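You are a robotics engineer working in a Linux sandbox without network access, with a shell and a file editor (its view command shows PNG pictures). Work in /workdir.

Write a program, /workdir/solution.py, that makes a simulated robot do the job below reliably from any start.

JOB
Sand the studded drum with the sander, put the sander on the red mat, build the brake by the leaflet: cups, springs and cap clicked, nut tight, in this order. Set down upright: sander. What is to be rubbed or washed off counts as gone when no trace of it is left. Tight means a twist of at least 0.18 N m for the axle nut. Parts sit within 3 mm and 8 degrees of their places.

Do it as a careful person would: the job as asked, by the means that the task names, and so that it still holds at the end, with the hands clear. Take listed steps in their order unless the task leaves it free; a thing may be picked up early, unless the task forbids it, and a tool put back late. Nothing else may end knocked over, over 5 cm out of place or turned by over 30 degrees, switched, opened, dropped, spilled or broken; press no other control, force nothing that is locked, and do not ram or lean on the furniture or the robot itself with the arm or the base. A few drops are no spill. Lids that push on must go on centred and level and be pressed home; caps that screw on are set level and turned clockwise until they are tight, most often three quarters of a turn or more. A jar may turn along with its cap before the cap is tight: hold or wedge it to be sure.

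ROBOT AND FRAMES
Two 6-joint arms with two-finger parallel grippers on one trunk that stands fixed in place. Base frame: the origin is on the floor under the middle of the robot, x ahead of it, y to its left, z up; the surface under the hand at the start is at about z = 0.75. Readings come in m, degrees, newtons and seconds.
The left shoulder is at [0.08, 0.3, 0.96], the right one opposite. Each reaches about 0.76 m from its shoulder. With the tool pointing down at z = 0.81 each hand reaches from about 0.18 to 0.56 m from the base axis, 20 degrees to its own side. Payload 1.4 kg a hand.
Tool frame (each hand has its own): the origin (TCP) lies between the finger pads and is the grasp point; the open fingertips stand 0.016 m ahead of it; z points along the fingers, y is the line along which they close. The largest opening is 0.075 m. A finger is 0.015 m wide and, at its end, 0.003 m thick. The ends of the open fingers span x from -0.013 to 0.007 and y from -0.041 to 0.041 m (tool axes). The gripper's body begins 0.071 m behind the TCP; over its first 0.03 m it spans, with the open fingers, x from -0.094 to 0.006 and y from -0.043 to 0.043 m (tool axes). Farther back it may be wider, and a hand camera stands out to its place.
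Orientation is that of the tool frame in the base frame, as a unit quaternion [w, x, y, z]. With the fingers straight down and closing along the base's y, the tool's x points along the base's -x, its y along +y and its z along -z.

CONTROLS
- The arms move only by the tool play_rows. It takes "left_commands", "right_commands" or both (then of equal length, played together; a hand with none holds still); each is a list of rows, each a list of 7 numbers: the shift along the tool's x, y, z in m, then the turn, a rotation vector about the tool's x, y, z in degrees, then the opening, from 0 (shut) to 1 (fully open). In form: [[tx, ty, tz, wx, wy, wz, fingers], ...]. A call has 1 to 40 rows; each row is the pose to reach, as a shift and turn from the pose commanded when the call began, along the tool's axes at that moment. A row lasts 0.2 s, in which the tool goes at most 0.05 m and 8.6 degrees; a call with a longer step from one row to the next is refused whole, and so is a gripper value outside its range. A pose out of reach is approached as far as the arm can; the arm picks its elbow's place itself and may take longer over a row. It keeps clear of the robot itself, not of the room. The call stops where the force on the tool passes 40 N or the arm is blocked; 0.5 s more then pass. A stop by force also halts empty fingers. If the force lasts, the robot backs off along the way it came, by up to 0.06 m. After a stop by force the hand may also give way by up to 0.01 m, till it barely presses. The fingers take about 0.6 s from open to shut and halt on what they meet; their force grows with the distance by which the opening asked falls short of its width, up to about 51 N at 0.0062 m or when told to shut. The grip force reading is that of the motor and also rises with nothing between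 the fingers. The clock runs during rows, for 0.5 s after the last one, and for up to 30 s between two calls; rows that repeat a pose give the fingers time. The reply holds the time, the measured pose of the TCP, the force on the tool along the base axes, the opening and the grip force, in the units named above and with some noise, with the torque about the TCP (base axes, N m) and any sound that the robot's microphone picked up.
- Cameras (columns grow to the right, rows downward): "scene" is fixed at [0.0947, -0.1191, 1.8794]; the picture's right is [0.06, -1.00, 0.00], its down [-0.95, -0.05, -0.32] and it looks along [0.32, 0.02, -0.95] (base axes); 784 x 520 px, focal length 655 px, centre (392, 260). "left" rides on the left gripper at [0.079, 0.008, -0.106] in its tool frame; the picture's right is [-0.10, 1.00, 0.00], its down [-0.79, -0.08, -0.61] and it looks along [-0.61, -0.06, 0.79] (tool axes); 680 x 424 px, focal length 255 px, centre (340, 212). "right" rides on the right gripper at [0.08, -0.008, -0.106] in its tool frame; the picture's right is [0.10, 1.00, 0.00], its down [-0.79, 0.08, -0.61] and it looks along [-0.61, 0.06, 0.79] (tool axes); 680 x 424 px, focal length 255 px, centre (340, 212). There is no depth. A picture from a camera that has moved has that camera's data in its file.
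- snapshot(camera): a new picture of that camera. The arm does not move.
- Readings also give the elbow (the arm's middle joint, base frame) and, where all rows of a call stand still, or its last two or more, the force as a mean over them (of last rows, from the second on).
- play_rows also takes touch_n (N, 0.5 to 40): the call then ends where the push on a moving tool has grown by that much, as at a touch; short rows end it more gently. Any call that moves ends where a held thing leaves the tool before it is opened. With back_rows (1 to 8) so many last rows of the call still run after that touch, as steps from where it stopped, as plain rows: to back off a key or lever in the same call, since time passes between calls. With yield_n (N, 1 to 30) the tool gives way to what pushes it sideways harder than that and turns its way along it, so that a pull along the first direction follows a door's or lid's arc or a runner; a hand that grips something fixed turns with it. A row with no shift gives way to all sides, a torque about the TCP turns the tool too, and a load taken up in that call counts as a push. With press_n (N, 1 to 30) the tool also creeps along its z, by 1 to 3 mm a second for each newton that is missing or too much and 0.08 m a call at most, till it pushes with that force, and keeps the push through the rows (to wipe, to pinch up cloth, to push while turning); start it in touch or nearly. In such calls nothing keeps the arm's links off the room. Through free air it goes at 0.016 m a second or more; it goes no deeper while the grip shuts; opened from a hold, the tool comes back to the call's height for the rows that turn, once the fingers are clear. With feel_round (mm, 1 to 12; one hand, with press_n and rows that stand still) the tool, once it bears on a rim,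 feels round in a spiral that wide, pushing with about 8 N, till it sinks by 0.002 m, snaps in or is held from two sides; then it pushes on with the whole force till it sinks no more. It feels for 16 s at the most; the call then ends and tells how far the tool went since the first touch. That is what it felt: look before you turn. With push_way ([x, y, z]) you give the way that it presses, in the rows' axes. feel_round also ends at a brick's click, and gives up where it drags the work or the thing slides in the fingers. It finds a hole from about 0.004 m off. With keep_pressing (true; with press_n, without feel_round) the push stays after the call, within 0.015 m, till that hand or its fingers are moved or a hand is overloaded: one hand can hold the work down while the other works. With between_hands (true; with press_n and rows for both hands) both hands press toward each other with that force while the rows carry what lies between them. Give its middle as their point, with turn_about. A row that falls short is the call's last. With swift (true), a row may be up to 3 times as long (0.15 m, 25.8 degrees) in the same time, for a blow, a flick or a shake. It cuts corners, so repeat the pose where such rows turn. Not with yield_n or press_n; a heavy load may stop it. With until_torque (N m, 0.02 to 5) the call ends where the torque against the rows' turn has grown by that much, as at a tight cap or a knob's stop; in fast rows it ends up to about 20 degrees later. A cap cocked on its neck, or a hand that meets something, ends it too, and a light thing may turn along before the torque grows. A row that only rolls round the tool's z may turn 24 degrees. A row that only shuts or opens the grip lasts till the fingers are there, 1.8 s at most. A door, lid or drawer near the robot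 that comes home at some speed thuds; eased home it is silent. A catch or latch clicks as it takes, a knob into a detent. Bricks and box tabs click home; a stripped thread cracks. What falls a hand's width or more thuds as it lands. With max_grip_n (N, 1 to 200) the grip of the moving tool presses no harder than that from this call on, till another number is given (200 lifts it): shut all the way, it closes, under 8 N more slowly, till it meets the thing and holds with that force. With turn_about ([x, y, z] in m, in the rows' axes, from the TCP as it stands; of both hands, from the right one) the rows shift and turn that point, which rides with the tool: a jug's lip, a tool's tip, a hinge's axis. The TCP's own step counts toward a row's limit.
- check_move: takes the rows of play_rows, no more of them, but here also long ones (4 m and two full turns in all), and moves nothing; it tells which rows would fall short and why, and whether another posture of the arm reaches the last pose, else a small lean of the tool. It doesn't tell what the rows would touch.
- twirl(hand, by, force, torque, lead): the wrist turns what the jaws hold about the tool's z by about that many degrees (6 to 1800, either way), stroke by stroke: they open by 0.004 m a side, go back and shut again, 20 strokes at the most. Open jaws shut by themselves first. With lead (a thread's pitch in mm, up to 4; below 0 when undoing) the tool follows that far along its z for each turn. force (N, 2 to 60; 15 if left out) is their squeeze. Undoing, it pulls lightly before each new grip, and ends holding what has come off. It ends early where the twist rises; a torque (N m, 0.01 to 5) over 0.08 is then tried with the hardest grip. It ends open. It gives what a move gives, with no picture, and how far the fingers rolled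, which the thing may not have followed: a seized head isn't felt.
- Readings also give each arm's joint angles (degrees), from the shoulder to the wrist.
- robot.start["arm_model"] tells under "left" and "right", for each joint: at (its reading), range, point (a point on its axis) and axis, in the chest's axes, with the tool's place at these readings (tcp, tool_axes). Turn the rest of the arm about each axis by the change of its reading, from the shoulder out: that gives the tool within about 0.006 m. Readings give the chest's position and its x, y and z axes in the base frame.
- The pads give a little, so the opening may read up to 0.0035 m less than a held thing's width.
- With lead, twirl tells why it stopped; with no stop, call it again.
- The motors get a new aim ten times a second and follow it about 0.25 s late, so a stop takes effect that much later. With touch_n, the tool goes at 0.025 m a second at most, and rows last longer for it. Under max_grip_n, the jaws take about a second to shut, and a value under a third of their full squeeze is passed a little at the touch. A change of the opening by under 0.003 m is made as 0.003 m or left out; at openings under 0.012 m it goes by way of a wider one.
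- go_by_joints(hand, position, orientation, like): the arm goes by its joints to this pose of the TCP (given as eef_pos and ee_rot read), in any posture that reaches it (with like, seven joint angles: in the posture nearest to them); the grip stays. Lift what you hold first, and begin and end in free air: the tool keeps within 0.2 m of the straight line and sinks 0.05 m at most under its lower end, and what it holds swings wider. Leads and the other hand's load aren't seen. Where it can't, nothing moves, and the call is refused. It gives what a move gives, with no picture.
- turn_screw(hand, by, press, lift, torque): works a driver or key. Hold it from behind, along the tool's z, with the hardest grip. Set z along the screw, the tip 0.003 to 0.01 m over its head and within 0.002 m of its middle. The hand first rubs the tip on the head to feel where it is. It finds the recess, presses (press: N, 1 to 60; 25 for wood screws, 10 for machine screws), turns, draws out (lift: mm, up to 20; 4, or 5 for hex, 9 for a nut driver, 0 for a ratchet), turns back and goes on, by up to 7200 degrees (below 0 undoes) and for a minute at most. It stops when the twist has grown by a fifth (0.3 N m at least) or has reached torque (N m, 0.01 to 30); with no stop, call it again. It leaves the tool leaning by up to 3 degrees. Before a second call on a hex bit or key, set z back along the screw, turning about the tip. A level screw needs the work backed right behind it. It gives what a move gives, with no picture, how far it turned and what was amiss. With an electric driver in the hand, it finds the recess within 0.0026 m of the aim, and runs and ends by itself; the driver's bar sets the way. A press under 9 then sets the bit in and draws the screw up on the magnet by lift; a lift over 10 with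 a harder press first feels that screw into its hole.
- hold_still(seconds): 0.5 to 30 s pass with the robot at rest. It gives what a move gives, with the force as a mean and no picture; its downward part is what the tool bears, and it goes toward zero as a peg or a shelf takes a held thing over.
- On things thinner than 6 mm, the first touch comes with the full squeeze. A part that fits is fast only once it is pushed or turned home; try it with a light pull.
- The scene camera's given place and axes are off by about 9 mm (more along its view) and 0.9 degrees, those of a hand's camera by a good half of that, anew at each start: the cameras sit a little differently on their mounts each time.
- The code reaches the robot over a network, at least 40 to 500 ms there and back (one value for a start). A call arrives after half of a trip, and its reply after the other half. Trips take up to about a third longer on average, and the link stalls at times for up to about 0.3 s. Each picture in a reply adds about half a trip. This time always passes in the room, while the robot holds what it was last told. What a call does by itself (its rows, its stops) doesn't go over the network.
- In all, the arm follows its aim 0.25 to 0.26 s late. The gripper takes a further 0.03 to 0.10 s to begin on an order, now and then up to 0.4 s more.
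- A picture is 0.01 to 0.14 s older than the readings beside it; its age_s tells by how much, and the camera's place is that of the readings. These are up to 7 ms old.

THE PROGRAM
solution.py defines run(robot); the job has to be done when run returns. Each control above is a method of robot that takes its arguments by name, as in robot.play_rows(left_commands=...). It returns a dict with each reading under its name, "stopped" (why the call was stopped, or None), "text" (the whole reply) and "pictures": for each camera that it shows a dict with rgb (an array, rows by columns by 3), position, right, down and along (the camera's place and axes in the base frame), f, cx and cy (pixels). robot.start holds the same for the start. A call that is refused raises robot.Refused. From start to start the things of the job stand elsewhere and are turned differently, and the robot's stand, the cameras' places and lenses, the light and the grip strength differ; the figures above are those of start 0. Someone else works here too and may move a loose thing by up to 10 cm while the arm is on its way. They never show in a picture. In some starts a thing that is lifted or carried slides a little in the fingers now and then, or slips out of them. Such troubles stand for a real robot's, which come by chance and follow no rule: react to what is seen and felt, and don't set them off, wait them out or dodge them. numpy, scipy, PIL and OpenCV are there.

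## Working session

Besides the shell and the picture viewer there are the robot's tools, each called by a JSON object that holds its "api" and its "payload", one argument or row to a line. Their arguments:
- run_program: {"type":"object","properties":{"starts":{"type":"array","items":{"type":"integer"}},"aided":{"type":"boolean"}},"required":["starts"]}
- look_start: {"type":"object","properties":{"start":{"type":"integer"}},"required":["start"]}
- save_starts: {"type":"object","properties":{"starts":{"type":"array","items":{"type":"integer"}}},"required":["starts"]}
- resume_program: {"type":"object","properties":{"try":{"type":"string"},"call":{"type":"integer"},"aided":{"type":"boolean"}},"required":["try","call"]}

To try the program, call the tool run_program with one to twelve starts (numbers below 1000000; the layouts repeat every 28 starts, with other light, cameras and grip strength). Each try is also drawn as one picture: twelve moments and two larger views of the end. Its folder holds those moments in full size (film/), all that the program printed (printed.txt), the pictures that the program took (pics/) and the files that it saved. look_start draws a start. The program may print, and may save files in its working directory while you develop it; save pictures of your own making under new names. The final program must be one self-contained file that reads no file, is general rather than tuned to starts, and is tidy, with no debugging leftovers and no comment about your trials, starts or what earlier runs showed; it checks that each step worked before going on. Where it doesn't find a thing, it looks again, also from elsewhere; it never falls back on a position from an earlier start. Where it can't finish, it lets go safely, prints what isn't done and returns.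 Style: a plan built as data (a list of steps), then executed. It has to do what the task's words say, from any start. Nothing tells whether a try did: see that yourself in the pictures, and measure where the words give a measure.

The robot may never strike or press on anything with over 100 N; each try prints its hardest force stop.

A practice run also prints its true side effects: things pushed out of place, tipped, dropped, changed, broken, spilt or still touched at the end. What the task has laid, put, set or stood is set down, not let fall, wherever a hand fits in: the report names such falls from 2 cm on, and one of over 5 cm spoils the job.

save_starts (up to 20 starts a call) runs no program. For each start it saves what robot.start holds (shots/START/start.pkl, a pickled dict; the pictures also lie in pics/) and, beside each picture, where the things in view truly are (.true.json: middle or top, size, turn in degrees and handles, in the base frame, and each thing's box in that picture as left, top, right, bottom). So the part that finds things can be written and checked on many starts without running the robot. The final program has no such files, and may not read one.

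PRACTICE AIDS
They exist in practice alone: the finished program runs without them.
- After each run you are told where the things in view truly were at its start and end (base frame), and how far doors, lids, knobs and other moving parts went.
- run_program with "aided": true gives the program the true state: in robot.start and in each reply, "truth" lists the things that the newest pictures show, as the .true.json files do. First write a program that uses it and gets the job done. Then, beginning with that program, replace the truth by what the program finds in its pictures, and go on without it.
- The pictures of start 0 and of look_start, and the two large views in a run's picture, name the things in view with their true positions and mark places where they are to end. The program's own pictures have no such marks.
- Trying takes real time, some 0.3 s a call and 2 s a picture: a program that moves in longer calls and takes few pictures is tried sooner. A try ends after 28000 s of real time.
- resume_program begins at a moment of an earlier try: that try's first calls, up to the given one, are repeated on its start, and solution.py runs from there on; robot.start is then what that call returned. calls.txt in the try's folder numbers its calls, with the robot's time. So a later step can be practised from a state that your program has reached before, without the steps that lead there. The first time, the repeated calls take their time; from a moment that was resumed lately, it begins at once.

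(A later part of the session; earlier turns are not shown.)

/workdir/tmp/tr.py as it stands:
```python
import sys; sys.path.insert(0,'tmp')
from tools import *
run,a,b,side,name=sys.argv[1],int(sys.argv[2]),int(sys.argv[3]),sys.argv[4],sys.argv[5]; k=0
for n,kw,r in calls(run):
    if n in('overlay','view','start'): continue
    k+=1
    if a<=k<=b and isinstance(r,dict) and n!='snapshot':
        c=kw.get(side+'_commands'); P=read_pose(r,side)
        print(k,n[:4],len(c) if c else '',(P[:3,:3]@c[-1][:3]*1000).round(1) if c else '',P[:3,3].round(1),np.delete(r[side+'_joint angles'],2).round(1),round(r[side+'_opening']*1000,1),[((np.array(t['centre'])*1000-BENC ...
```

```bash
cd /workdir && cat src/l_moves.py
```

```text
# ---------------------------------------------------------------------------------------------
# Taking, setting down, fitting and pressing.
# ---------------------------------------------------------------------------------------------

GRIP_POINT = np.array([0.0, 0.0, 11.0])
RESTING = np.array([2.0, 2.0, 0.3, 0.1, 0.1, 3.0])
SPRING_REACH = 612.0   # farther from the shoulder, the arm is too unsteady to lift a spring


def distance_from(hand, thing):
    return np.hypot(*(thing.pose[:3, 3] - shoulder(hand.side))[:2])


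def close_on(cell, thing, hand, grasp, source):
    """Brings the jaws round a thing, which counts as lying at a pose, and shuts them; gives how far off they are."""
    thing.base = thing.base @ inv(thing.pose) @ source
    jaws = min(grasp.width + thing.kind.spare, FULL_OPENING)

    def at(back):
        return backed(thing.pose @ grasp.pose, back)

    def look(reach):
        if not cell.look(hand, [thing], reach):
            raise Lost(thing)
        if thing.kind is SPRING and twist(thing.pose, source) > 22:
            raise Failed("the spring has rolled over")

    cell.travel(hand, cell.room(hand).clear_of(at(0), 50), min(jaws + 20, FULL_OPENING))
    look(24)
    hand.go(at(24), 12, jaws)
    look(8)
    hand.settle(at(22), GRIP_POINT, (2.0, 4), 3)
    hand.go(at(0), 6)
    hand.settle(at(0), GRIP_POINT, (1.8, 1.2))
    if finger_height(at(0), jaws) < (3.2 if thing.kind is SPRING else 2):
        hand.bears, hand.push = GRIP_POINT, -3 * UP
        hand.follow([hand.joints_for(shift(z=-2) @ at(0))] * 2)
    hand.play([hand.aim], 0)
    hand.push = np.zeros(3)
    LOG("took", thing.kind.name, hand.side, "off", pose_step(inv(hand.pose) @ at(0)), "opening", hand.opening, hand.force)
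    return pose_step(inv(hand.pose) @ at(0))


def grip(cell, thing, leg):
    hand, grasp = leg.hand, leg.grasp
    off = close_on(cell, thing, hand, grasp, leg.source)
    if not -5 < hand.opening - grasp.width < 3:
        hand.play([hand.aim], grasp.width + thing.kind.spare)
        raise Lost(thing)
    hand.held, hand.grasp = thing, grasp
    pivot = shift(*GRIP_POINT) @ ry(angle_of(*(way_back(hand.pose) @ hand.pose[:3, :3])[[2, 0]]))
    thing.put(step_pose(off * [1, 0, 1, 0, 1, 0]) @ inv(grasp.pose), [1.5, 0.6, 1.5, 3.0, 3.0, 1.5], hand, pivot)


def tug(cell, thing):
    """Pinches what the fingertips can reach of a far thing, and draws it nearer along the bench."""
    hand, grasp, source = best_hold(cell, thing, thing.kind.tugs, thing.kind.spare)
    close_on(cell, thing, hand, grasp, source)
    room, points = cell.room(hand, [thing]), np.r_[apply(thing.pose, thing.kind.points[::10]), apply(hand.pose, finger_points(30))]
    inward = heading(shoulder(hand.side) - thing.pose[:3, 3])
    ways = [(rz(inward + aside) @ shift(length))[:3, 3] for aside in (0, -20, 20, -40, 40) for length in (55, 40, 25)]
    way = max(ways, key=lambda way: 5 * room.gap(points + np.linspace(way / 3, way, 4)[:, None], far=12).min()
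              + (way @ rz(inward)[:3, 0]) - 100 * np.isnan(room.joints(shift(*way) @ hand.pose)).any())
    LOG("tug", way)
    hand.go(shift(*way) @ hand.pose, 6)
    let_go(hand, thing.kind.spare + 10)
    thing.put(shift(*way) @ thing.pose, RESTING)
    raise Lost(thing, "was out of reach and has been drawn nearer")


def take(cell, thing, leg):
    hand = leg.hand
    grip(cell, thing, leg)
    hand.weight, hand.bears = thing.kind.weight, apply(thing.base, thing.kind.middle)
    hand.go(cell.room(hand).raised(hand.pose, hand.pose[2, 3] + 35), 12)
    cell.look(hand, [thing])


def let_go(hand, spare):
    hand.weight, hand.held = 0.0, None
    hand.relax()
    hand.play([hand.aim], hand.opening + spare)


def tool_for(hand, pose):
    """The pose of the tool at which what it holds is at a pose."""
    return pose @ inv(hand.held.pose) @ hand.pose


def set_down(cell, hand, pose):
    thing = hand.held
    for floor in (other for other in cell.things if other.kind in (MAT, BEARING) and not other.holder):
        if np.linalg.norm((floor.pose - pose)[:2, 3]) < 15:
            place = inv(floor.pose) @ pose
            cell.travel(hand, cell.room(hand).raised(tool_for(hand, shift(z=25) @ pose), tool_for(hand, shift(z=55) @ pose)[2, 3]))
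            if not cell.look(hand, [floor], 24):
                raise Lost(floor)
            pose = shift(*(floor.pose @ place - pose)[:2, 3]) @ pose
    cell.travel(hand, tool_for(hand, shift(z=25) @ pose))
    cell.look(hand, [thing])
    hand.go(tool_for(hand, shift(z=5) @ pose), 8)
    hand.settle(tool_for(hand, shift(z=4) @ pose), GRIP_POINT, (2, 2), 3)
    hand.push = -1.5 * UP
    hand.go(tool_for(hand, shift(z=-1) @ pose), 3)
    miss = (thing.pose - pose)[:3, 3]
    LOG("down", miss, hand.force)
    let_go(hand, thing.kind.spare)
    thing.put(shift(*miss[:2]) @ pose, RESTING + (thing.kind is SPRING) * np.array([0, 0, 0.5, 3, 3, 0]))
    cell.back_off(hand, 35)
    if not cell.look(hand, [thing], 16):
        raise Lost(thing)


def fetch(cell, thing, goals, rise=0.0):
    """Takes a thing so that it can be brought to one of some poses; gives that last leg."""
    if thing.kind is SPRING and not thing.holder and min(distance_from(hand, thing) for hand in cell.hands) > SPRING_REACH:
        tug(cell, thing)
    for count in range(10):
        leg = route(cell, thing, goals, rise, max(4.5 - 0.7 * count, 0.5))
        if not leg and thing.holder in cell.hands:
            break
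        elif not leg:
            tug(cell, thing)
        elif leg.hand.held is not thing:
            take(cell, thing, leg)
        elif leg.final:
            return leg
        else:
            set_down(cell, leg.hand, leg.target)
    raise Failed(f"no good hold on the {thing.kind.name}")


def put_aside(cell, thing, allowed=lambda spot: True):
    """Sets a thing down on an open part of the bench."""
    spots = [spot for spot, _ in bench_spots(cell, thing, allowed)]
    if not spots:
        raise Failed(f"there is no room for the {thing.kind.name}")
    leg = fetch(cell, thing, (np.array(spots)[:, None] @ thing.kind.turns[::len(thing.kind.turns) // 12 + 1]).reshape(-1, 4, 4))
    set_down(cell, leg.hand, leg.target)


def stand_up(cell, thing):
    """Turns a thing that has tipped over most of the way back, and lets it settle on the bench."""
    leaning = shift(z=-apply(rx(-70), thing.kind.points)[:, 2].min()) @ rx(-70)
    spots = np.array([spot for spot, _ in bench_spots(cell, thing)]).reshape(-1, 4, 4)
    leg = fetch(cell, thing, spots @ leaning)
    set_down(cell, leg.hand, leg.target)
    raise Lost(thing, "had tipped over and has been set up again")


@dataclass(eq=False)
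class Seat:
    """Where a part belongs, in the plate's frame."""
    kind: Kind
    poses: np.ndarray
    entry: float          # how far above that it meets its mate
    clear: float = 20.0   # from how much higher it has to come straight down
    point: tuple = (0, 0, 0)   # the point of it that is steered
    slack: float = 2.3    # how far above it may stop
    forces: tuple = ()    # with which it is pressed home
    clicks: bool = False
    spare: float = 5.0    # how far the jaws open to let it go


class Insertion:
    """Lowers a held thing to a depth above a pose on the plate."""

    taps, capture = 24, 1.1   # the most taps, and from how far off one of them goes in

    def __init__(self, cell, thing, seat, goal, depth=0.0):
        self.cell, self.thing, self.hand, self.seat, self.goal, self.depth = cell, thing, thing.holder, seat, goal, depth
        self.point = apply(goal, seat.point)

    def at(self, height, aside=(0, 0), tilt=(0, 0)):
        moved = shift(*self.point + [*aside, height]) @ turn([*tilt, 0]) @ shift(*-self.point)
        return tool_for(self.hand, self.cell.plate.pose @ moved @ self.goal)

    @property
    def off(self):
        return apply(inv(self.cell.plate.pose) @ self.thing.pose, self.seat.point) - self.point

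    @property
    def down(self):
        return self.off[2] < self.depth + self.seat.slack

    def look(self):
        before = self.thing.pose
        self.cell.look(self.hand, [*self.cell.marks, self.thing])
        if twist(before, self.thing.pose) > 25:
            raise Failed(f"the {self.thing.kind.name} has turned in the hand")

    def hover(self, height, aside, tolerance, tries):
        point = apply(inv(self.hand.pose) @ self.thing.pose, self.seat.point)
        self.hand.settle(self.at(height, aside), point, tolerance, tries)

    def sink(self, aside, force=3.0, step=8.0):
        """Goes down by a short stretch; a hard push is let up again at once. Tells how far it got."""
        hand, before, aims = self.hand, self.off[2], []
        hand.bears = apply(inv(hand.pose) @ self.thing.pose, self.thing.kind.middle)
        strengths = (force, force, force, 3, 3) if force > 3 else (3,) * 4 if hand.push.any() else (0, 0, 1.5, 3, 3)
        for share, strength in zip((0.4, 0.75, 1, 1, 1), strengths):
            hand.push = -strength * UP
            aims += hand.lead([hand.joints_for(self.at(max(before - share * step, self.depth - 2 - 2 * bool(self.depth)), aside))])
        trouble = hand.play(aims, swift=force > 3)
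        LOG("sink", np.array(aside), force, self.off, pose_step(inv(self.cell.plate.pose) @ self.thing.pose @ inv(self.goal))[3:], hand.force, TT(self.thing), (trouble or "")[:40])
        return before - self.off[2]

    def approach(self):
        """Comes over the entry; gives the doubt that is left about its place, which is widest along the line of sight."""
        height = self.seat.entry + self.seat.clear
        self.cell.travel(self.hand, self.at(height))
        self.look()
        self.hand.go(self.at(height - 4), 8)
        self.hover(height - 8, (0, 0), (2, 4), 3)
        sight = unit((inv(self.cell.plate.pose) @ self.hand.eye)[:2, 3] - self.point[:2])
        return np.array([sight / 2.0, [sight[1] / 1.1, -sight[0] / 1.1]])

    def rise(self, height, aside):
        self.hand.push = np.zeros(3)
        self.hand.go(self.at(height, aside), 8)

    def tap(self, aside, look):
        """Comes down till something stops it, or it is well in."""
        entry = self.seat.entry
        self.rise(entry + 5, aside)
        if look:
            self.look()
        self.hover(entry + 3.5, aside, (0.8, 2.5), 4)
        while self.sink(aside) > 2 and self.off[2] > max(entry - 4, self.depth + 2):
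            pass

    def enter(self):
        """Taps about the entry, at the likeliest places first, till the thing goes in."""
        asides = np.mgrid[-6:6.1:0.5, -6:6.1:0.5].reshape(2, -1).T
        chances = np.exp(-0.5 * np.square(asides @ self.approach().T).sum(1))
        went_in = self.gauge() if self.seat.entry < self.depth + 6 and self.depth else self.is_in
        for attempt in range(self.taps):
            aim = asides[chances.argmax()]
            self.tap(aim, attempt % 4 == 0)
            if np.linalg.norm(self.off[:2] - aim) > 12:
                break
            if went_in():
                return
            for place, sureness in ((self.off[:2], 0.7), (aim, 0.25)):
                chances *= 1 - sureness * np.exp(-np.square((asides - place) / self.capture).sum(1))
        raise Failed(f"the {self.thing.kind.name} does not go in")

    def is_in(self):
        return self.down or self.off[2] < self.seat.entry - 4

    def gauge(self):
        """Where the fingers stop the thing just inside: a test that compares each tap with some that have missed."""
        hand, point = self.hand, apply(inv(self.hand.pose) @ self.thing.pose, self.seat.point)
        misses = []

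        def went_in():
            level = apply(forward(hand.side, hand.joints), point)[2]
            LOG("level", level, np.array(misses))
            if misses and level < np.median(misses) - 1.5 and self.off[2] < self.seat.entry:
                return True
            misses.extend([level] * int(self.off[2] < self.seat.entry + 2.5))
            return False

        self.tap(-4 * unit(self.point[:2] + [0.1, 0]), True)
        went_in()
        return went_in

    def slide(self):
        """Follows the mate down, pushing as hard as the fit asks."""
        force, moved_at = 3.0, 3.0
        while force < 36:
            gain = self.sink(self.off[:2] * 0.6, force, 12.0)
            if gain > 1.5:
                moved_at = force
            if gain < 5:
                if self.off[2] < self.depth + 7 and gain <= 1.5 and force > moved_at:
                    self.look()
                    if self.down:
                        return
                force += 3
        raise Failed(f"the {self.thing.kind.name} is stuck")

    def run(self):
        try:
            self.enter()
            if not self.down:
                self.slide()
        except (Lost, NoWay):
            raise
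        except Failed:
            self.withdraw()
            raise

    def withdraw(self):
        self.hand.relax()
        self.hand.go(self.cell.room(self.hand).raised(self.hand.pose, self.hand.pose[2, 3] + self.seat.entry + 20 - self.off[2]), 8)


def stiff_way(side, joints, point, most=10.0):
    """The way to push down on a point: leaning towards the line from the wrist, which would give way otherwise."""
    line = point - link_poses(side, joints)[3][:3, 3]
    slant = np.radians(min(angle_of(-line[2], np.hypot(*line[:2])), most))
    return unit(line * [1, 1, 0]) * np.sin(slant) - UP * np.cos(slant)


def bear_down(hand, forces):
    """Pushes down and lets up again, ever harder, till something clicks."""
    start, clicks = hand.pose, hand.clicks
    way = stiff_way(hand.side, hand.joints, apply(forward(hand.side, hand.joints), hand.bears))
    for force in forces:
        sunk = min(apply(hand.pose, hand.bears)[2] - apply(start, hand.bears)[2], 0)
        joints, aims = hand.joints_for(shift(z=sunk) @ start), []
        for strength in (6, 6, force, force, force, force, 3):
            hand.push = strength * way
            aims += hand.lead([joints])
        trouble = hand.play(aims, swift=True)
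        LOG("bear", force, (trouble or "")[:60], hand.force, apply(hand.pose, hand.bears) - apply(start, hand.bears))
        if hand.clicks > clicks or trouble:
            break
    hand.relax()


def press(cell, thing, forces):
    """Presses a thing home with the fingertips of a hand, and gives that hand."""
    hand, touch, source = best_hold(cell, thing, thing.kind.touches, 0)
    turned = inv(thing.pose) @ source

    def at(height):
        return shift(z=height) @ thing.pose @ turned @ touch.pose

    cell.travel(hand, at(20), touch.width)
    cell.look(hand, [*cell.marks, thing])
    hand.go(at(5), 8)
    cell.look(hand, [*cell.marks, thing])
    hand.settle(at(4), TIP_EDGE, (0.9, 2))
    hand.bears, hand.push = TIP_EDGE, -2.5 * UP
    hand.follow([hand.joints_for(at(height)) for height in (2, 0, -1, -1)])
    LOG("on", apply(inv(thing.pose) @ hand.pose, TIP_EDGE))
    bear_down(hand, forces)
    cell.back_off(hand, 35)
    return hand
```

```bash
cd /workdir && cat src/i_kinds.py src/f_parts.py && tmp/lg 061_25 150 200 "" 170
```

```text
# ---------------------------------------------------------------------------------------------
# Kinds of things, and the ways to take hold of them.
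# ---------------------------------------------------------------------------------------------


@dataclass(eq=False)
class Grasp:
    pose: np.ndarray    # of the tool, in the thing's frame
    width: float
    cost: float = 0.0
    last: float = 0.0   # the further cost of fitting the thing with this grasp
    above: float = 0.0  # how far above its seat the thing has to be let go


@functools.cache
def pinch(floor, pitch, depth=11.0):
    """The tool at a pitch, gripping the z axis `depth` ahead of the TCP, with the fingertips down to floor."""
    pose = ry(180 - pitch) @ shift(z=-depth)
    return shift(z=floor - apply(pose, FINGER_CORNERS)[:, 2].min()) @ pose


def touch(height, pitch, opening=0.0):
    """The tool at a pitch, with the lower edge of its fingertips at a height on the z axis."""
    return Grasp(shift(z=height) @ ry(180 - pitch) @ shift(*-TIP_EDGE), opening, (pitch / 30) ** 2)


TIP_EDGE = np.array([4.6, 0.0, 16.7])
PITCHES = (0, 10, 20, 28, 35, 42, 48, 54, 61, 66)
ALL_PITCHES = (-42, -30, -15, *PITCHES)   # what lies close to the robot is taken with the fingers pointing back


def upright_grasps(width, floor, depth=11.0, cost=0.0, **costs):
    return [Grasp(pinch(floor, pitch, depth), width, cost + (pitch < 0), **costs) for pitch in ALL_PITCHES]


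def spins(count):
    return rz(np.arange(count) * 360 / count)


# Paints: the mix of the logarithms of red, green and blue that is about 1 higher on a thing than on the bench.
PAINTS = {"olive": (-10.8, 24.7, -14.8), "white": (0.5, 0.6, 0.9), "grey": (-3.0, 0, 3.0), "shiny": (-0.9, 0.5, 1.9), "black": (-1.7, -0.3, 1.1),
          "dark": (-0.9, -0.4, 0.1), "red": (1.9, -3.8, 1.9), "yellow": (-2.2, 4.4, -2.2), "brass": (-5.5, 11, -5.5),
          "tan": (2.5, 1.5, 0), "rust": (3.0, 0, -2.0), "copper": (4.5, -14, 9.5)}


@dataclass(eq=False)
class Kind:
    name: str
    shape: Shape
    paint: str
    turns: np.ndarray   # under which it looks the same
    grasps: list = ()
    spare: float = 12.0  # how much wider than itself the jaws come down on it
    weight: float = 0.0
    touches: list = ()   # of the fingertips, to press it home
    tugs: list = ()      # pinches that are good only to draw it along
    lies: list = (np.eye(4),)   # the poses in which it rests
    faint: int = 1              # how hard it is to tell by its paint
    nearby: list = (np.eye(4),)   # the steps from a place that its paint shows, at which its edges are tried
    waist: float = np.inf       # beyond this, along its x, it is dark

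    def points(self):
        size = np.ptp(self.shape.faces)
        return cloud(self.shape.faces, 1.6 if size < 150 else 2.2 if size < 300 else 8)

    def middle(self):
        return (self.points.min(0) + self.points.max(0)) / 2


def shoe_grasps(face):
    """Across the rim and lining; face: -1 for the shoe that lies turned over."""
    return [Grasp(rz(face * angle) @ shift(y=-69.8 * face) @ rz(way) @ pinch(3.6, pitch), 6.0, abs(angle) / 80 + (pitch < 0))
            for angle in (-26, -13, 13, 26) for way in (0, 180) for pitch in ALL_PITCHES[:-2]]


def spring_grasps():
    """The coil has six flats; a grip on two of them cannot roll."""
    rolls = {30: 0.0, 90: 0.0, 150: 0.0, 120: 1.5, 50: 1.0, 72: 1.0, 108: 1.0, 15: 1.5, 0: 1.5}
    return [Grasp(shift(x) @ rx(roll) @ pinch(floor, pitch, 13), 9.6, abs(x) / 60 + (3 + floor) / 3 + rolls[abs(roll)],
                  0.0 if abs(roll) == 30 else np.inf)
            for roll in {sign * roll for roll in rolls for sign in (1, -1)}
            for x, floor in ((0, -3), (0, -1.5), (-12, -3), (-12, -1.5), (-20, -3), (-20, -1.5), (-25, -3), (0, 0))
            for pitch in PITCHES[1:-2]]


SPRING_TUGS = [Grasp(shift(x) @ rx(roll) @ rz(skew) @ pinch(-4, pitch, 14), width + abs(skew) * slope, abs(skew) / 60 + abs(x) / 30)
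               for x, width, slope in ((0, 22, 0.5), (-14, 22, 0.5), (-32, 20, 0.3), (-39, 20, 0.15))
               for roll in (72, -72, 120, -120, 180) for skew in range(-70, 71, 10) for pitch in (20, 35, 42, 46, 50)]
CYLINDER_TUGS = [Grasp(shift(-15, 0, 16) @ rx(tilt) @ rz(skew) @ ry(180 - pitch) @ shift(z=-13), 16 + abs(skew) / 4,
                       abs(tilt) / 60 + abs(skew) / 30)
                 for tilt in range(-60, 61, 10) for skew in (0, -10, 10, -20, 20) for pitch in range(6, 87, 8)]


PLATE = Kind("plate", PLATE_SHAPE, "olive", spins(1))
LEAFLET = Kind("leaflet", LEAFLET_SHAPE, "white", spins(1), nearby=[shift(x, y) for x in (-25, 0, 25, 50) for y in (-25, 0, 25)])
RACK = Kind("rack", RACK_SHAPE, "tan", spins(2))
STAND = Kind("stand", STAND_SHAPE, "tan", spins(2))
MAT = Kind("red mat", MAT_SHAPE, "red", spins(2))
SANDER = Kind("sander", SANDER_SHAPE, "yellow", spins(2),
              [Grasp(rz(90) @ pinch(18, pitch, 6), 57.0, last=abs(pitch - 30) / 15) for pitch in PITCHES]
              + upright_grasps(28, 18, 6, last=2.5))
CYLINDER = Kind("wheel cylinder", CYLINDER_SHAPE, "copper", spins(2),
                [Grasp(shift(x, 0, 16) @ rx(tilt) @ pinch(-4 if tilt else -7, pitch, 9), 21.7,
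                       abs(tilt) / 60 + abs(x) / 6 + (pitch < 0), 0.0 if abs(tilt) < 30 and not x else np.inf)
                 for x in (0, -12) for tilt in (0, -12, 12, -22, 22, -35, 35) for pitch in ALL_PITCHES], tugs=CYLINDER_TUGS, waist=13.2, faint=2)
RIGHT_SHOE = Kind("right shoe", SHOE_SHAPE, "black", spins(1), shoe_grasps(1), lies=[shift(z=14)])
LEFT_SHOE = Kind("left shoe", SHOE_SHAPE.placed(rx(180)), "black", spins(1), shoe_grasps(-1), lies=[shift(z=14)])
SHOES = (RIGHT_SHOE, LEFT_SHOE)
CUP = Kind("cup", CUP_SHAPE, "brass", spins(24),
           [grasp for floor in (2.5, 5) for grasp in upright_grasps(17, floor, cost=floor / 10)]
           + upright_grasps(17, 8, 13, cost=1.0, last=2.0, above=5.5),
           touches=[touch(12, pitch) for pitch in PITCHES[1:]])
SPRING = Kind("spring", SPRING_SHAPE, "red", spins(2), spring_grasps(), 7.0, lies=[shift(z=5.2) @ rx(72), shift(z=16.2)], tugs=SPRING_TUGS,
              touches=[replace(straddle, pose=rx(roll) @ rz(skew) @ straddle.pose, cost=straddle.cost + abs(skew) / 30 + abs(roll) / 15)
                       for skew in (0, -15, 15, -30, 30) for roll in (0, -8, 8) for pitch in PITCHES[1:]
                       for straddle in [touch(3.5, pitch, 6.0 / np.cos(np.radians(skew)))]])
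BEARING = Kind("bearing", BEARING_SHAPE, "grey", spins(24), upright_grasps(42, 2.5) + upright_grasps(42, 7, 13, cost=0.5, above=7.0),
               touches=[touch(12, pitch, 29) for pitch in PITCHES])
SPACER = Kind("spacer", SPACER_SHAPE, "dark", spins(24), upright_grasps(26.7, 20, 6))
DRUM = Kind("drum", DRUM_SHAPE, "grey rust", spins(4), 
            [Grasp(rz(skew) @ grasp.pose, grasp.width, abs(skew) / 30) for skew in (0, -12, 12) for grasp in upright_grasps(55.6, 73, 5)],
            faint=2, nearby=rz(np.arange(0, 90, 18)))
WASHER = Kind("washer", WASHER_SHAPE, "grey shiny", spins(24), 
              upright_grasps(32, -1.5, 13, above=4.0) + upright_grasps(32, 0, 13, cost=0.5, above=2.5), 8.0,
              lies=[np.eye(4), shift(z=12)])
NUT = Kind("nut", NUT_SHAPE, "brass", spins(6), upright_grasps(21.8, 2.5))
CAP = Kind("cap", CAP_SHAPE, "grey shiny", spins(24), upright_grasps(49.7, 10, 8), touches=[touch(30, pitch) for pitch in PITCHES[1:]],
           tugs=[Grasp(shift(x) @ pinch(floor, pitch, 14), 50, abs(x) / 8) for x in (0, -4, -8) for floor in (12, 16, 19) for pitch in range(50, 61, 2)])



def tipped(kind, roll, width, floor, turns=1):
    """The kind of a thing that has fallen over about its x; it is taken along that axis."""
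    shape = kind.shape.placed(rx(roll))
    grasps = [replace(grasp, pose=rz(way) @ grasp.pose) for way in (90, -90) for grasp in upright_grasps(width, floor)]
    points = shape.faces.reshape(-1, 3)
    shape = shape.placed(shift(0, -(points[:, 1].min() + points[:, 1].max()) / 2, -points[:, 2].min()))
    return Kind(kind.name, shape, kind.paint, spins(turns), grasps, waist=kind.waist, faint=kind.faint)


TIPPED = (tipped(CUP, 90, 17, 2.5, 2), tipped(NUT, 90, 25, 4, 2), tipped(SPACER, 90, 26.7, 6, 2), tipped(CYLINDER, 94.5, 37.9, 4),
          tipped(SANDER, 93, 60, 8), tipped(SANDER, 180, 60, 10, 2))
# ---------------------------------------------------------------------------------------------
# The things of the job. The plate's x points from the anchor pins to the cylinder's pocket.
# ---------------------------------------------------------------------------------------------

DECK, COLLAR_TOP, SHOULDER_TOP, SPINDLE_TOP = 45.3, 70.5, 137.9, 156.4
ANCHOR, HOLD_DOWN, SPRING_HOLE, POCKET = (-55.2, 16.1), (0.1, 56.45), (37.0, 43.3), 56.0
ANCHOR_TOP, HOLD_DOWN_TOP, SHOE_WEB, DRUM_FOOT = 66.4, 68.7, 59.3, 42.7

SPINDLE = lathe([(0, DECK, 0), (14, DECK, 1), (14, COLLAR_TOP, 1), (9.93, COLLAR_TOP, 0), (9.93, SHOULDER_TOP - 1, 1),
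                 (8.93, SHOULDER_TOP, 1), (6.6, SHOULDER_TOP, 0), (6.6, SPINDLE_TOP - 1.5, 1), (5.1, SPINDLE_TOP, 1),
                 (0, SPINDLE_TOP, 0)], GREY)
PLATE_SHAPE = joined(
    lathe([(0, 36.3, 0), (100.45, 36.3, 1), (100.45, 45.3, 1), (97.55, 45.3, 3), (97.55, 38.2, 0), (71.8, 38.2, 0),
           (71.8, DECK, 0), (0, DECK, 0)], OLIVE, 96, 3),
    SPINDLE,
    *(pin(4.92, DECK, ANCHOR_TOP, 2, GREY).placed(shift(ANCHOR[0], s * ANCHOR[1])) for s in (1, -1)),
    *(pin(2.24, DECK, HOLD_DOWN_TOP, 1, GREY).placed(shift(HOLD_DOWN[0], s * HOLD_DOWN[1])) for s in (1, -1)),
    unmatched(prism(box(-75, 75, -75, 75), 0, 11, RED)))

CYLINDER_BOOT = lathe([(0, 13.1, 0), (9.45, 13.1, 0), (9.45, 16.55, 1), (6.95, 18.95, 1), (0, 18.95, 0)], BLACK)
CYLINDER_SHAPE = joined(
    joined(lathe([(0, -13.1, 0), (9.8, -13.1, 2), (10.85, -12.1, 1), (10.85, 12.1, 1), (9.8, 13.1, 2), (0, 13.1, 0)], STEEL),
           CYLINDER_BOOT, CYLINDER_BOOT.placed(rx(180))).placed(shift(z=16) @ ry(90)),
    prism(box(-11.75, 11.75, -9.6, 9.6), 0, 10.1, STEEL, marks=(1, 2)))

# The right shoe about the plate's axis, with z = 0 in the middle of its web; the left one is the same turned over.
SHOE_SHAPE = joined(
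    prism(np.r_[arc(66, 207.3, 333.7, 24), [(64.1, -20.3), (48.5, -20.3)], arc(45.3, 324.5, 215, 16),
                arc(10.4, 23.4, 203.9, 5, (-55, -15.7))], -1.4, 1.4, BLACK, [ring(5.37, 20, (-55, -15.7))], (1, 1), 1.5),
    prism(np.r_[arc(68.5, 207.3, 333.7, 24), arc(66, 333.7, 207.3, 24)], -14, 14, BLACK, marks=(1, 1)),
    prism(np.r_[arc(71.9, 211.8, 329.5, 24), arc(68.5, 329.5, 211.8, 24)], -13.5, 13.5, CREAM, marks=(1, 3))
).placed(shift(-0.07, -0.88) @ rz(-0.49))

CUP_SHAPE = lathe([(2.75, 0, 0), (8.5, 0, 0), (8.5, 1.8, 1), (6.3, 1.8, 0), (6.3, 10.2, 0), (8.5, 10.2, 0), (8.5, 12, 3),
                   (2.75, 12, 3), (2.75, 0, 0)], BRASS, 48, 1.5)

# The spring about its coil's middle, hooks down.
SPRING_HOOK = rod((24, 0, 0.2), (42.6, 0, -5.05), 1.3, RED) + rod((42.6, 0, -5.05), (43.3, 0, -13), 1.3, RED)
SPRING_COIL = lathe([(0, -24, 0), (5.1, -24, 1), (5.1, 24, 1), (0, 24, 0)], RED).placed(ry(90))
SPRING_SHAPE = joined(SPRING_COIL, SPRING_HOOK, SPRING_HOOK.placed(rz(180)))
HOOK_LINE = np.array([(s * 43, 0, z) for s in (1, -1) for z in np.linspace(-5.5, -12, 5)])

BEARING_SHAPE = lathe([(10.1, 0, 0), (21, 0, 0), (21, 12, 3), (18.45, 12, 3), (18.45, 11.4, 0), (13.15, 11.4, 0),
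                       (13.15, 12, 3), (10.1, 12, 3), (10.1, 0, 0)], STEEL)
SPACER_SHAPE = lathe([(10.3, 0, 0), (13.35, 0, 1), (13.35, 44, 2), (10.3, 44, 3), (10.3, 0, 0)], BLACK)
WASHER_SHAPE = lathe([(7.4, 0, 0), (16, 0, 0), (16, 3, 3), (7.4, 3, 3), (7.4, 0, 0)], STEEL)
NUT_SHAPE = prism(ring(12.6, 6), 0, 12, BRASS, [ring(7.2, 24)], (1, 3), 1.5)
CAP_SHAPE = lathe([(0, 0, 0), (29.5, 0, 0), (29.5, 7.3, 3), (24.85, 7.3, 0), (24.85, 25.4, 3), (20.5, 30, 1), (0, 30, 0)], STEEL)

CONE = np.array([(74.85, 45.1), (48.5, 66.8)])
STUD, STUD_WIDTH, STUD_ANGLES = 38.05, 9.2, (45, 135, 225, 315)
DRUM_SHAPE = joined(
    unmatched(lathe([(0, 0, 0), (94, 0, 0), (94, 12, 0), (89, 44, 0), (*CONE[0], 0), (*CONE[1], 0), (0, 60, 0)], STEEL)),
    lathe([(*CONE[1], 0), (47.5, 66, 0), (27.8, 66, 0), (27.8, 95, 1), (26.8, 96, 2), (21.15, 96, 2), (21.15, 85.1, 0),
           (14.7, 85.1, 2), (14.7, 60, 0), (0, 60, 0)], STEEL),
    *(pin(STUD_WIDTH / 2, 66, 87.4, 0.3, GOLD).placed(rz(angle) @ shift(STUD)) for angle in STUD_ANGLES))

SANDER_SHAPE = (prism(box(-30, 30, -16, 16), 0, 15.1, BLACK, marks=(1, 1))
                + prism(box(-28.5, 28.5, -14, 14), 15.1, 36, YELLOW, marks=(2, 1)))
MAT_SHAPE = prism(box(-48, 48, -36, 36), 0, 5, RED, marks=(1, 1), spacing=3)

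RACK_SHAPE = joined(prism(box(-45, 45, -16, 16), 0, 10.7, CREAM),
                    *(prism(box(x - 2, x + 2, -16, 16), 10.7, 14, CREAM, marks=(0, 2)) for x in (-38, -22, 22, 38)))
STAND_SHAPE = lathe([(0, 0, 0), (30, 0, 0), (30, 3, 0), (11, 3, 0), (11, 12, 0), (0, 12, 0)], CREAM)
LEAFLET_SHAPE = (prism([(-96, 0), (-94, 0), (55, 265), (53, 265)], -210, 210, WHITE, marks=(1, 1), spacing=6)
                 + unmatched(prism([(-90, 0), (96, 0), (45, 170)], -205, 205, WHITE))).placed(rx(90))
[152] down [-2.2 0.3 -0 ] [-1.2 -0.3 7.8]
[156] look r sander:0.75/157 f0.82 s1.3 
[156] saved before 3 156
[156] STEP 3 set the cylinder in its pocket t 239.7 cpu 45.4
[156] route cylinder 2.4 22 l14@[325 423 0]:1.6 l14@[591 173 46]:0.8
[159] look l cylinder:0.60/147 f0.83 s0.9 
[161] look l cylinder:0.59/146 f0.82 s1.3 
[168] took cylinder left off [-0.2 -0.1 -0.2 -0 -0.1 0.3] opening 21.1 [0.6 0.2 -0.7]
[170] look l cylinder:0.74/106 f0.82 s1.6 
[170] route cylinder 0.8 1 l1@[324 425 34]:0.0 l1@[591 173 46]:0.8
[172] look l plate:0.66/542 cylinder:0.75/105 f0.76 s6.4 
[177] look l plate:0.67/530 cylinder:0.75/105 f0.75 s7.4 
[182] sink [0 0.] 3.0 [2.7 -1.4 1.1] [-0 -0.5 -0 ] [-2.7 1.9 4.1] T[604,171,62]/-90/3 
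[186] look l plate:0.71/532 cylinder:0.74/111 f0.75 s4.9 
[186] sits True [2.6 2.5 0.3] T[604,170,61]/-89/20
[186] saved before 4 186
[186] STEP 4 lay the right shoe on its pins t 532.0 cpu 48.0
[186] route right shoe 1.2 1 l50@[449 346 14]:0.9 l50@[536 173 60]:0.3
[189] look l right shoe:0.64/416 f0.73 s2.0 
[191] look l right shoe:0.64/453 f0.73 s2.2 
[196] took right shoe left off [1.2 0.1 -0.9 0 0.3 -0.1] opening 4.9 [-0.4 0.9 4.1]
[198] look l right shoe:0.61/387 f0.72 s1.8 
[198] route right shoe 0.3 1 l1@[449 348 48]:0.0 l1@[536 173 60]:0.3
[200] look l plate:0.70/448 right shoe:0.63/388 f0.79 s5.2 
```

```bash
cd /workdir && python tmp/ov.py 061_start25 172,177,186 "cols=3,size=420" && python tmp/tr.py 061_start25 176 186 left cylinder; grep -h "sink\|sits" runs/06[01]_start*/log.txt | grep -n "T\[6" | head -5; for r in runs/059_start0 runs/060_start{1,16,2,23,24,4,5,7} runs/061_start{10,21,23,24,25,27,6}; do echo $r; awk '/STEP 3 /,/STEP 4 /' $r/log.txt | grep "sink\|sits\|FAILED" | cut -c1-130; done
```

```text
176 play 1 [ -7.   -3.8 -23.8] [597.1 177.3  93. ] [-0.5 56.7 65.9 39.8 56.8 89.2] 21.1 [([603, 173, 72], 4)]
178 play 1 [-1.9 -5.6 -1.7] [592.3 174.4  84.2] [-0.3 58.2 64.7 41.8 56.7 88.9] 21.1 [([598, 172, 63], 2)]
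179 play 1 [ 7.5  0.3 15. ] [594.9 173.4  86.4] [-0.1 58.  64.6 41.1 56.7 88.9] 21.1 [([600, 171, 64], 2)]
180 play 1 [-0.7  4.4  4.5] [596.6 175.5  89.3] [-0.4 58.  64.1 41.6 56.8 88.9] 21.1 [([601, 171, 67], 3)]
181 play 1 [-4.7 -2.9 -4.5] [593.1 174.5  85.3] [-0.2 58.  64.9 41.3 56.7 88.8] 21.1 [([598, 171, 63], 2)]
182 play 5 [ -5.4   4.6 -42.8] [597.8 173.3  81.9] [-0.1 58.6 64.5 39.9 57.  89.1] 21.1 [([604, 171, 62], 3)]
183 play 1 [ 9.1 -5.1 23. ] [600.7 171.5  85.8] [ 0.1 58.5 64.1 39.6 56.8 89.2] 21.1 [([607, 169, 65], 4)]
184 play 1 [0. 0. 0.] [600.5 171.   85.3] [ 0.1 58.6 64.1 39.7 56.9 89.2] 26.0 [([605, 170, 61], 15)]
185 play 4 [-12.3  -1.4  54.1] [593.4 170.2 127.4] [ 0.2 53.  64.9 44.  56.8 89.3] 26.0 []
1:[232] sink [0. 0.] 3.0 [ 4.3 -0.9  4.4] [-0.2 -0.9 -0.1] [-2.4  0.1  3.7] T[605, 67, 63]/91/3 
2:[234] sink [0. 0.] 3.0 [ 3.5 -1.2  3.8] [-0.3 -1.1 -0.2] [ 0.9 -0.8  4.4] T[604, 67, 63]/91/3 
3:[238] sink [0. 0.] 3.0 [ 1.9 -1.1  4.1] [-0.3 -0.8 -0.3] [-2.1  1.3  4.8] T[603, 67, 63]/91/3 
4:[240] sink [0. 0.] 3.0 [ 0.4 -1.   4.2] [-0.6 -0.1 -0.1] [3.3 0.  4.6] T[601, 66, 63]/91/2 
5:[241] sink [0. 0.] 3.0 [ 0.1 -1.4  3.7] [-0.6 -0.5 -0.3] [-3.1  1.3  5.7] T[601, 66, 63]/90/2 
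runs/059_start0
[202] sink [0. 0.] 3.0 [ 2.9 -1.5  5.3] [-0.4 -1.  -0.3] [-4.1  1.2  3.2] T[604, 21, 63]/93/6 
[204] sink [0. 0.] 3.0 [-0.4 -0.6  3. ] [-0.2  0.1 -0.3] [-3.6  0.2  5.3] T[601, 21, 62]/93/5 
[205] sink [0. 0.] 3.0 [-0.3 -1.2  2.9] [-0.4  0.3 -0. ] [-1.3  1.1  6.1] T[601, 21, 62]/93/5 
[208] sink [0.  0.5] 3.0 [0.3 0.7 3.3] [-0.2  0.  -0.1] [-2.6  0.8  4.2] T[601, 21, 62]/93/6 
[209] sink [0.  0.5] 3.0 [ 0.3 -0.3  3.6] [-0.5  0.1  0.1] [1.8 1.5 4.5] T[601, 21, 62]/93/5 
[211] sink [0. 1.] 3.0 [-0.4 -0.6  3.3] [-0.5 -0.  -0.1] [-3.4  1.2  5.6] T[601, 21, 62]/93/6 
[212] sink [0. 1.] 3.0 [-0.3 -0.6  3.8] [-0.4  0.2 -0.2] [-1.7 -0.1  5.2] T[601, 21, 62]/93/6 
[219] sink [0.  1.5] 3.0 [0.6 0.3 4.4] [-0.2 -0.5 -0.2] [-0.3  0.9  3.5] T[602, 22, 63]/93/5 
[220] sink [0.  1.5] 3.0 [0.7 0.6 4.4] [-0.1 -0.   0. ] [-1.6  0.4  3.3] T[602, 22, 63]/93/5 
[226] sink [-0.5  1.5] 3.0 [0.7 1.4 4.7] [-0.1 -0.5  0. ] [-1.7  0.   3.5] T[602, 23, 63]/93/5 
[227] sink [-0.5  1.5] 3.0 [2.1 0.5 4.8] [-0.3 -0.9 -0. ] [-1.8  1.3  3.4] T[603, 23, 63]/93/5 
[232] sink [-0.5  1.5] 3.0 [-0.9  1.6  3.8] [-0.2 -0.3  0. ] [-2.1  0.   4.2] T[600, 24, 62]/93/5 
[233] sink [-0.5  1.5] 3.0 [-1.2  1.3  4.1] [-0.   0.2 -0. ] [-1.8  0.2  2.7] T[601, 24, 62]/93/5 
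[235] sink [0. 2.] 3.0 [4.6 2.  4.6] [-0.  -1.   0.3] [-1.1  0.5  3.8] T[606, 24, 63]/93/5 
[239] sink [0. 2.] 3.0 [1.4 1.7 3.8] [-0.1 -0.4  0. ] [1.6 0.  2.3] T[602, 23, 63]/92/4 
[240] sink [0. 2.] 3.0 [2.5 1.1 3. ] [-0.4 -0.9  0. ] [ 0.4 -0.1  4.6] T[603, 22, 63]/92/4 
[242] sink [0. 2.] 3.0 [1.9 1.7 3. ] [-0.1 -0.7 -0. ] [-0.6  0.2  3.9] T[603, 23, 63]/93/4 
[243] sink [0. 2.] 3.0 [1.7 1.6 3.4] [-0.1 -0.3  0.1] [-3.7  0.1  1.7] T[603, 23, 63]/93/4 
[245] sink [0. 2.] 3.0 [2.8 2.  3.4] [-0.  -0.8  0.1] [0.5 1.4 3.7] T[603, 23, 63]/93/5 
[246] sink [0. 2.] 3.0 [2.1 1.  3.4] [-0.4 -0.8 -0.1] [-2.9  0.8  3.4] T[603, 23, 63]/93/4 
[251] sink [0. 2.] 3.0 [0.6 1.7 3.8] [-0.1 -0.4 -0.2] [-2.9 -0.1  4. ] T[602, 24, 63]/92/4 
[252] sink [0. 2.] 3.0 [0.7 1.3 3.7] [-0.3 -0.3 -0.1] [-1.1  0.7  3.5] T[602, 24, 63]/93/4 
[259] sink [ 0.  -2.5] 3.0 [-1.4 -1.4  2.3] [ 0.3 -0.1  0.2] [-3.7  0.1  5. ] T[600, 20, 61]/93/5 
[263] sits True [ 0.5 -0.3  0.8] T[601, 20, 59]/90/0
runs/060_start1
[232] sink [0. 0.] 3.0 [ 4.3 -0.9  4.4] [-0.2 -0.9 -0.1] [-2.4  0.1  3.7] T[605, 67, 63]/91/3 
[234] sink [0. 0.] 3.0 [ 3.5 -1.2  3.8] [-0.3 -1.1 -0.2] [ 0.9 -0.8  4.4] T[604, 67, 63]/91/3 
[238] sink [0. 0.] 3.0 [ 1.9 -1.1  4.1] [-0.3 -0.8 -0.3] [-2.1  1.3  4.8] T[603, 67, 63]/91/3 
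[240] sink [0. 0.] 3.0 [ 0.4 -1.   4.2] [-0.6 -0.1 -0.1] [3.3 0.  4.6] T[601, 66, 63]/91/2 
[241] sink [0. 0.] 3.0 [ 0.1 -1.4  3.7] [-0.6 -0.5 -0.3] [-3.1  1.3  5.7] T[601, 66, 63]/90/2 
[244] sink [0.  0.5] 3.0 [ 1.5 -1.4  3.4] [-0.8 -0.5 -0.2] [-2.5  1.4  2.9] T[602, 65, 63]/91/3 
[245] sink [0.  0.5] 3.0 [ 1.7 -1.8  3.3] [-0.8 -0.6 -0.2] [2.3 0.2 5.5] T[603, 65, 63]/91/3 
[250] sink [0.  0.5] 3.0 [ 1.4 -0.2  3.9] [-0.1 -0.4 -0.3] [-0.5  0.2  3.8] T[602, 66, 63]/91/4 
[251] sink [0.  0.5] 3.0 [ 1.3 -0.3  3.9] [-0.2 -0.2 -0.1] [ 0.7 -0.3  5. ] T[602, 66, 63]/91/3 
[254] sink [0.  0.5] 3.0 [ 1.  -0.7  3.6] [-0.4 -0.1  0.1] [1.  1.  4.9] T[602, 66, 63]/91/3 
[255] sink [0.  0.5] 3.0 [ 0.9 -1.   3.6] [-0.5 -0.6 -0.3] [0.9 0.5 5.5] T[602, 66, 63]/91/3 
[258] sink [0. 1.] 3.0 [1.  0.4 3.7] [-0.3 -0.3  0.1] [-2.5  0.9  4.4] T[602, 67, 63]/91/3 
[259] sink [0. 1.] 3.0 [1.1 0.4 4.4] [-0.2 -0.4 -0. ] [-2.3 -0.9  2.3] T[602, 67, 63]/91/3 
[264] sink [-0.5  0.5] 3.0 [-0.4  3.5 -0.5] [ 0.  -0.1  0.5] [1.3 0.4 2. ] T[601, 70, 59]/91/2 
[268] sits True [ 0.7 -0.5  0.7] T[601, 70, 59]/90/0
runs/060_start16
[194] FAILED set the wheel cylinder in its pocket no hand can get at the wheel cylinder fit:2631 insert:2614 fetch:1632 tug:1575 b
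[196] FAILED set the wheel cylinder in its pocket no hand can get at the wheel cylinder fit:2631 insert:2614 fetch:1632 tug:1575 b
[198] FAILED set the wheel cylinder in its pocket no hand can get at the wheel cylinder fit:2631 insert:2614 fetch:1632 tug:1575 b
[200] FAILED set the wheel cylinder in its pocket no hand can get at the wheel cylinder fit:2631 insert:2614 fetch:1632 tug:1575 b
[202] FAILED set the wheel cylinder in its pocket no hand can get at the wheel cylinder fit:2631 insert:2614 fetch:1632 tug:1575 b
[204] FAILED set the wheel cylinder in its pocket no hand can get at the wheel cylinder fit:2631 insert:2614 fetch:1632 tug:1575 b
runs/060_start2
runs/060_start23
[154] sink [0. 0.] 3.0 [ 0.6 -0.3 -0.6] [-0. -0.  0.] [-0.2  0.9  4.5] T[551, 120, 59]/-90/1 
[158] sits True [ 0.7 -0.1  0.3] T[551, 120, 59]/-90/0
runs/060_start24
[436] sink [0. 0.] 3.0 [-0.2  0.3 -0.8] [ 0.1  0.2 -0. ] [3.3 0.2 5. ] T[601, 70, 59]/90/1 
[440] sits True [0.2 0.2 0.1] T[601, 70, 59]/90/0
runs/060_start4
[674] sink [0. 0.] 3.0 [-1.   0.6 -0.9] [-0.1  0.4  0.1] [1.6 0.6 3.9] T[650, 120, 59]/-89/2 
[678] sits True [ 1.3 -1.1  0.9] T[651, 120, 59]/-90/0
runs/060_start5
[172] FAILED set the wheel cylinder in its pocket the wheel cylinder is not where it should be fit:2631 insert:2616 run:1750 enter
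[226] FAILED set the wheel cylinder in its pocket the wheel cylinder is nowhere to be seen seek:2481
[228] FAILED set the wheel cylinder in its pocket the wheel cylinder is not where it should be fit:2631 insert:2614 fetch:1634 tak
[280] FAILED set the wheel cylinder in its pocket the wheel cylinder is nowhere to be seen seek:2481
[282] FAILED set the wheel cylinder in its pocket the wheel cylinder is not where it should be fit:2631 insert:2614 fetch:1634 tak
[334] FAILED set the wheel cylinder in its pocket the wheel cylinder is nowhere to be seen seek:2481
runs/060_start7
[163] sink [0. 0.] 3.0 [-0.1  0.4  3.1] [-0.   0.3  0.1] [-0.4  0.2  4.8] T[601, 70, 62]/90/8 
[164] sink [0. 0.] 3.0 [-0.3 -0.3  2.7] [ 0.  -0.1 -0.2] [-1.6  0.8  6.7] T[601, 70, 62]/89/9 
[167] sink [1. 0.] 3.0 [0.1 0.8 3.2] [0.2 0.3 0.1] [-3.2  0.4  5.2] T[602, 71, 62]/90/8 
[168] sink [1. 0.] 3.0 [ 0.2 -0.5  3.2] [-0.2  0.   0. ] [-0.8  2.4  6.8] T[602, 70, 62]/90/8 
[171] sink [1.5 0.5] 3.0 [0.3 0.2 3.2] [-0.   0.1 -0.2] [-1.2  0.4  5.4] T[602, 71, 62]/89/8 
[172] sink [1.5 0.5] 3.0 [0.7 0.3 3. ] [-0.1  0.2 -0. ] [-0.2  0.5  5.7] T[602, 71, 62]/89/8 
[178] sink [-1.5  0. ] 3.0 [-2.3  0.8  1.9] [ 0.3 -0.  -0.1] [-0.3  0.1  3.7] T[599, 71, 60]/89/8 
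[182] sits True [0.5 0.7 0.2] T[601, 70, 59]/90/0
runs/061_start10
[195] FAILED set the wheel cylinder in its pocket the wheel cylinder is not where it should be fit:2707 insert:2690 fetch:1650 tak
[222] sink [0. 0.] 3.0 [ 1.  -0.7  3.6] [-0.4  0.  -0. ] [2.  1.4 6.2] T[552, 67, 62]/-90/1 
[226] sink [0.  0.5] 3.0 [ 1.1 -0.4  3.1] [-0.4 -0.8 -0.1] [-0.8  0.3  6.1] T[552, 67, 63]/-90/1 
[227] sink [0.  0.5] 3.0 [ 1.3 -0.6  3.5] [-0.4 -0.5  0. ] [-1.   0.1  4.1] T[552, 67, 62]/-90/1 
[231] sink [0. 1.] 3.0 [ 1.7 -0.1  2.9] [-0.6 -0.4  0.2] [-2.6 -0.1  4.4] T[552, 66, 62]/-90/1 
[232] sink [0. 1.] 3.0 [ 1.  -0.9  3.3] [-0.6 -0.4 -0.1] [-0.8  0.   4.6] T[552, 67, 62]/-90/1 
[235] sink [0. 1.] 3.0 [1.5 1.8 3.2] [ 0.4 -0.1  0.6] [-2.   0.6  3.7] T[551, 70, 62]/-89/0 
[236] sink [0. 1.] 3.0 [ 0.2  2.9 -0.6] [-0.3  0.3  0.3] [-5.3  0.6  4.6] T[551, 70, 59]/-89/0 
[240] sits True [ 0.9 -0.5  0.8] T[551, 70, 59]/-90/0
runs/061_start21
[181] FAILED set the wheel cylinder in its pocket the wheel cylinder was out of reach and has been drawn nearer fit:2707 insert:26
[234] sink [0. 0.] 3.0 [ 0.3 -0.3  2.6] [-0.4 -0.4 -0. ] [-2.5  0.2  4.3] T[602, 117, 63]/90/2 
[235] sink [0. 0.] 3.0 [ 0.3 -0.5  3. ] [-0.4 -0.4 -0. ] [-4.2  1.1  4.4] T[602, 117, 63]/90/2 
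[239] sink [0. 1.] 3.0 [0.6 0.6 3.2] [-0.2 -0.5 -0. ] [-2.5  0.7  5. ] T[602, 118, 63]/90/2 
[240] sink [0. 1.] 3.0 [1.  0.5 3.5] [-0.2 -0.4 -0. ] [-3.4  0.4  4.2] T[602, 118, 63]/90/2 
[242] sink [-0.5  1. ] 3.0 [-0.5  0.7  2.2] [-0.1 -0.   0.2] [-4.9  0.4  4.7] T[601, 118, 63]/90/2 
[243] sink [-0.5  1. ] 3.0 [-0.4  0.2  3. ] [-0.4  0.1  0.1] [-3.8  0.4  3.7] T[601, 118, 63]/90/2 
[248] sink [0. 2.] 3.0 [1.2 0.9 2.2] [-0.5 -0.4 -0.1] [-3.2  1.7  5.2] T[603, 119, 62]/90/2 
[249] sink [0. 2.] 3.0 [1.4 0.7 2.5] [-0.5 -0.5 -0. ] [0.3 0.7 5.6] T[603, 119, 62]/90/2 
[255] sink [-0.5 -1.5] 3.0 [ 0.6 -1.5  3. ] [-0.5 -0.3  0. ] [2.6 0.4 3.8] T[602, 116, 63]/90/2 
[256] sink [-0.5 -1.5] 3.0 [ 0.5 -1.9  2.8] [-0.5 -0.3 -0. ] [ 0.5 -0.3  5.5] T[602, 116, 63]/90/2 
[259] sink [0. 2.] 3.0 [-0.8  2.9 -0.3] [0.  0.5 0.3] [ 0.4 -0.9  3.8] T[601, 120, 59]/91/2 
[263] sits True [ 0.6 -0.4  0.3] T[601, 120, 59]/91/0
runs/061_start23
[157] sink [0. 0.] 3.0 [ 0.5 -0.3 -1. ] [-0.1 -0.2  0.1] [-0.8 -0.6  5.1] T[551, 120, 59]/-90/1 
[161] sits True [ 0.7 -0.2  0.1] T[551, 120, 59]/-90/0
runs/061_start24
[174] sink [0. 0.] 3.0 [ 0.3  1.1 -0.4] [-0.1  0.1  0.1] [1.3 0.3 5.9] T[601, 71, 59]/89/3 
[178] sits True [0.4 0.1 0.1] T[601, 70, 59]/90/0
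runs/061_start25
[182] sink [0. 0.] 3.0 [ 2.7 -1.4  1.1] [-0.  -0.5 -0. ] [-2.7  1.9  4.1] T[604, 171, 62]/-90/3 
[186] sits True [2.6 2.5 0.3] T[604, 170, 61]/-89/20
runs/061_start27
[170] sink [0. 0.] 3.0 [-2.5 -2.4 -0.2] [-0.9  0.4 -0.3] [-0.2  1.5  7.3] T[649, 120, 60]/89/9 
[174] sits True [ 0.4 -0.2  1. ] T[651, 120, 59]/90/0
runs/061_start6
[166] FAILED set the wheel cylinder in its pocket the wheel cylinder is not where it should be fit:2707 insert:2692 run:1792 enter
[201] sink [0. 0.] 3.0 [0.4 0.  0.3] [-0.  0. -0.] [ 2.9 -0.8  3.4] T[551, 120, 59]/-90/1 
[205] sits True [1.1 0.1 0.4] T[551, 120, 59]/-90/0
```

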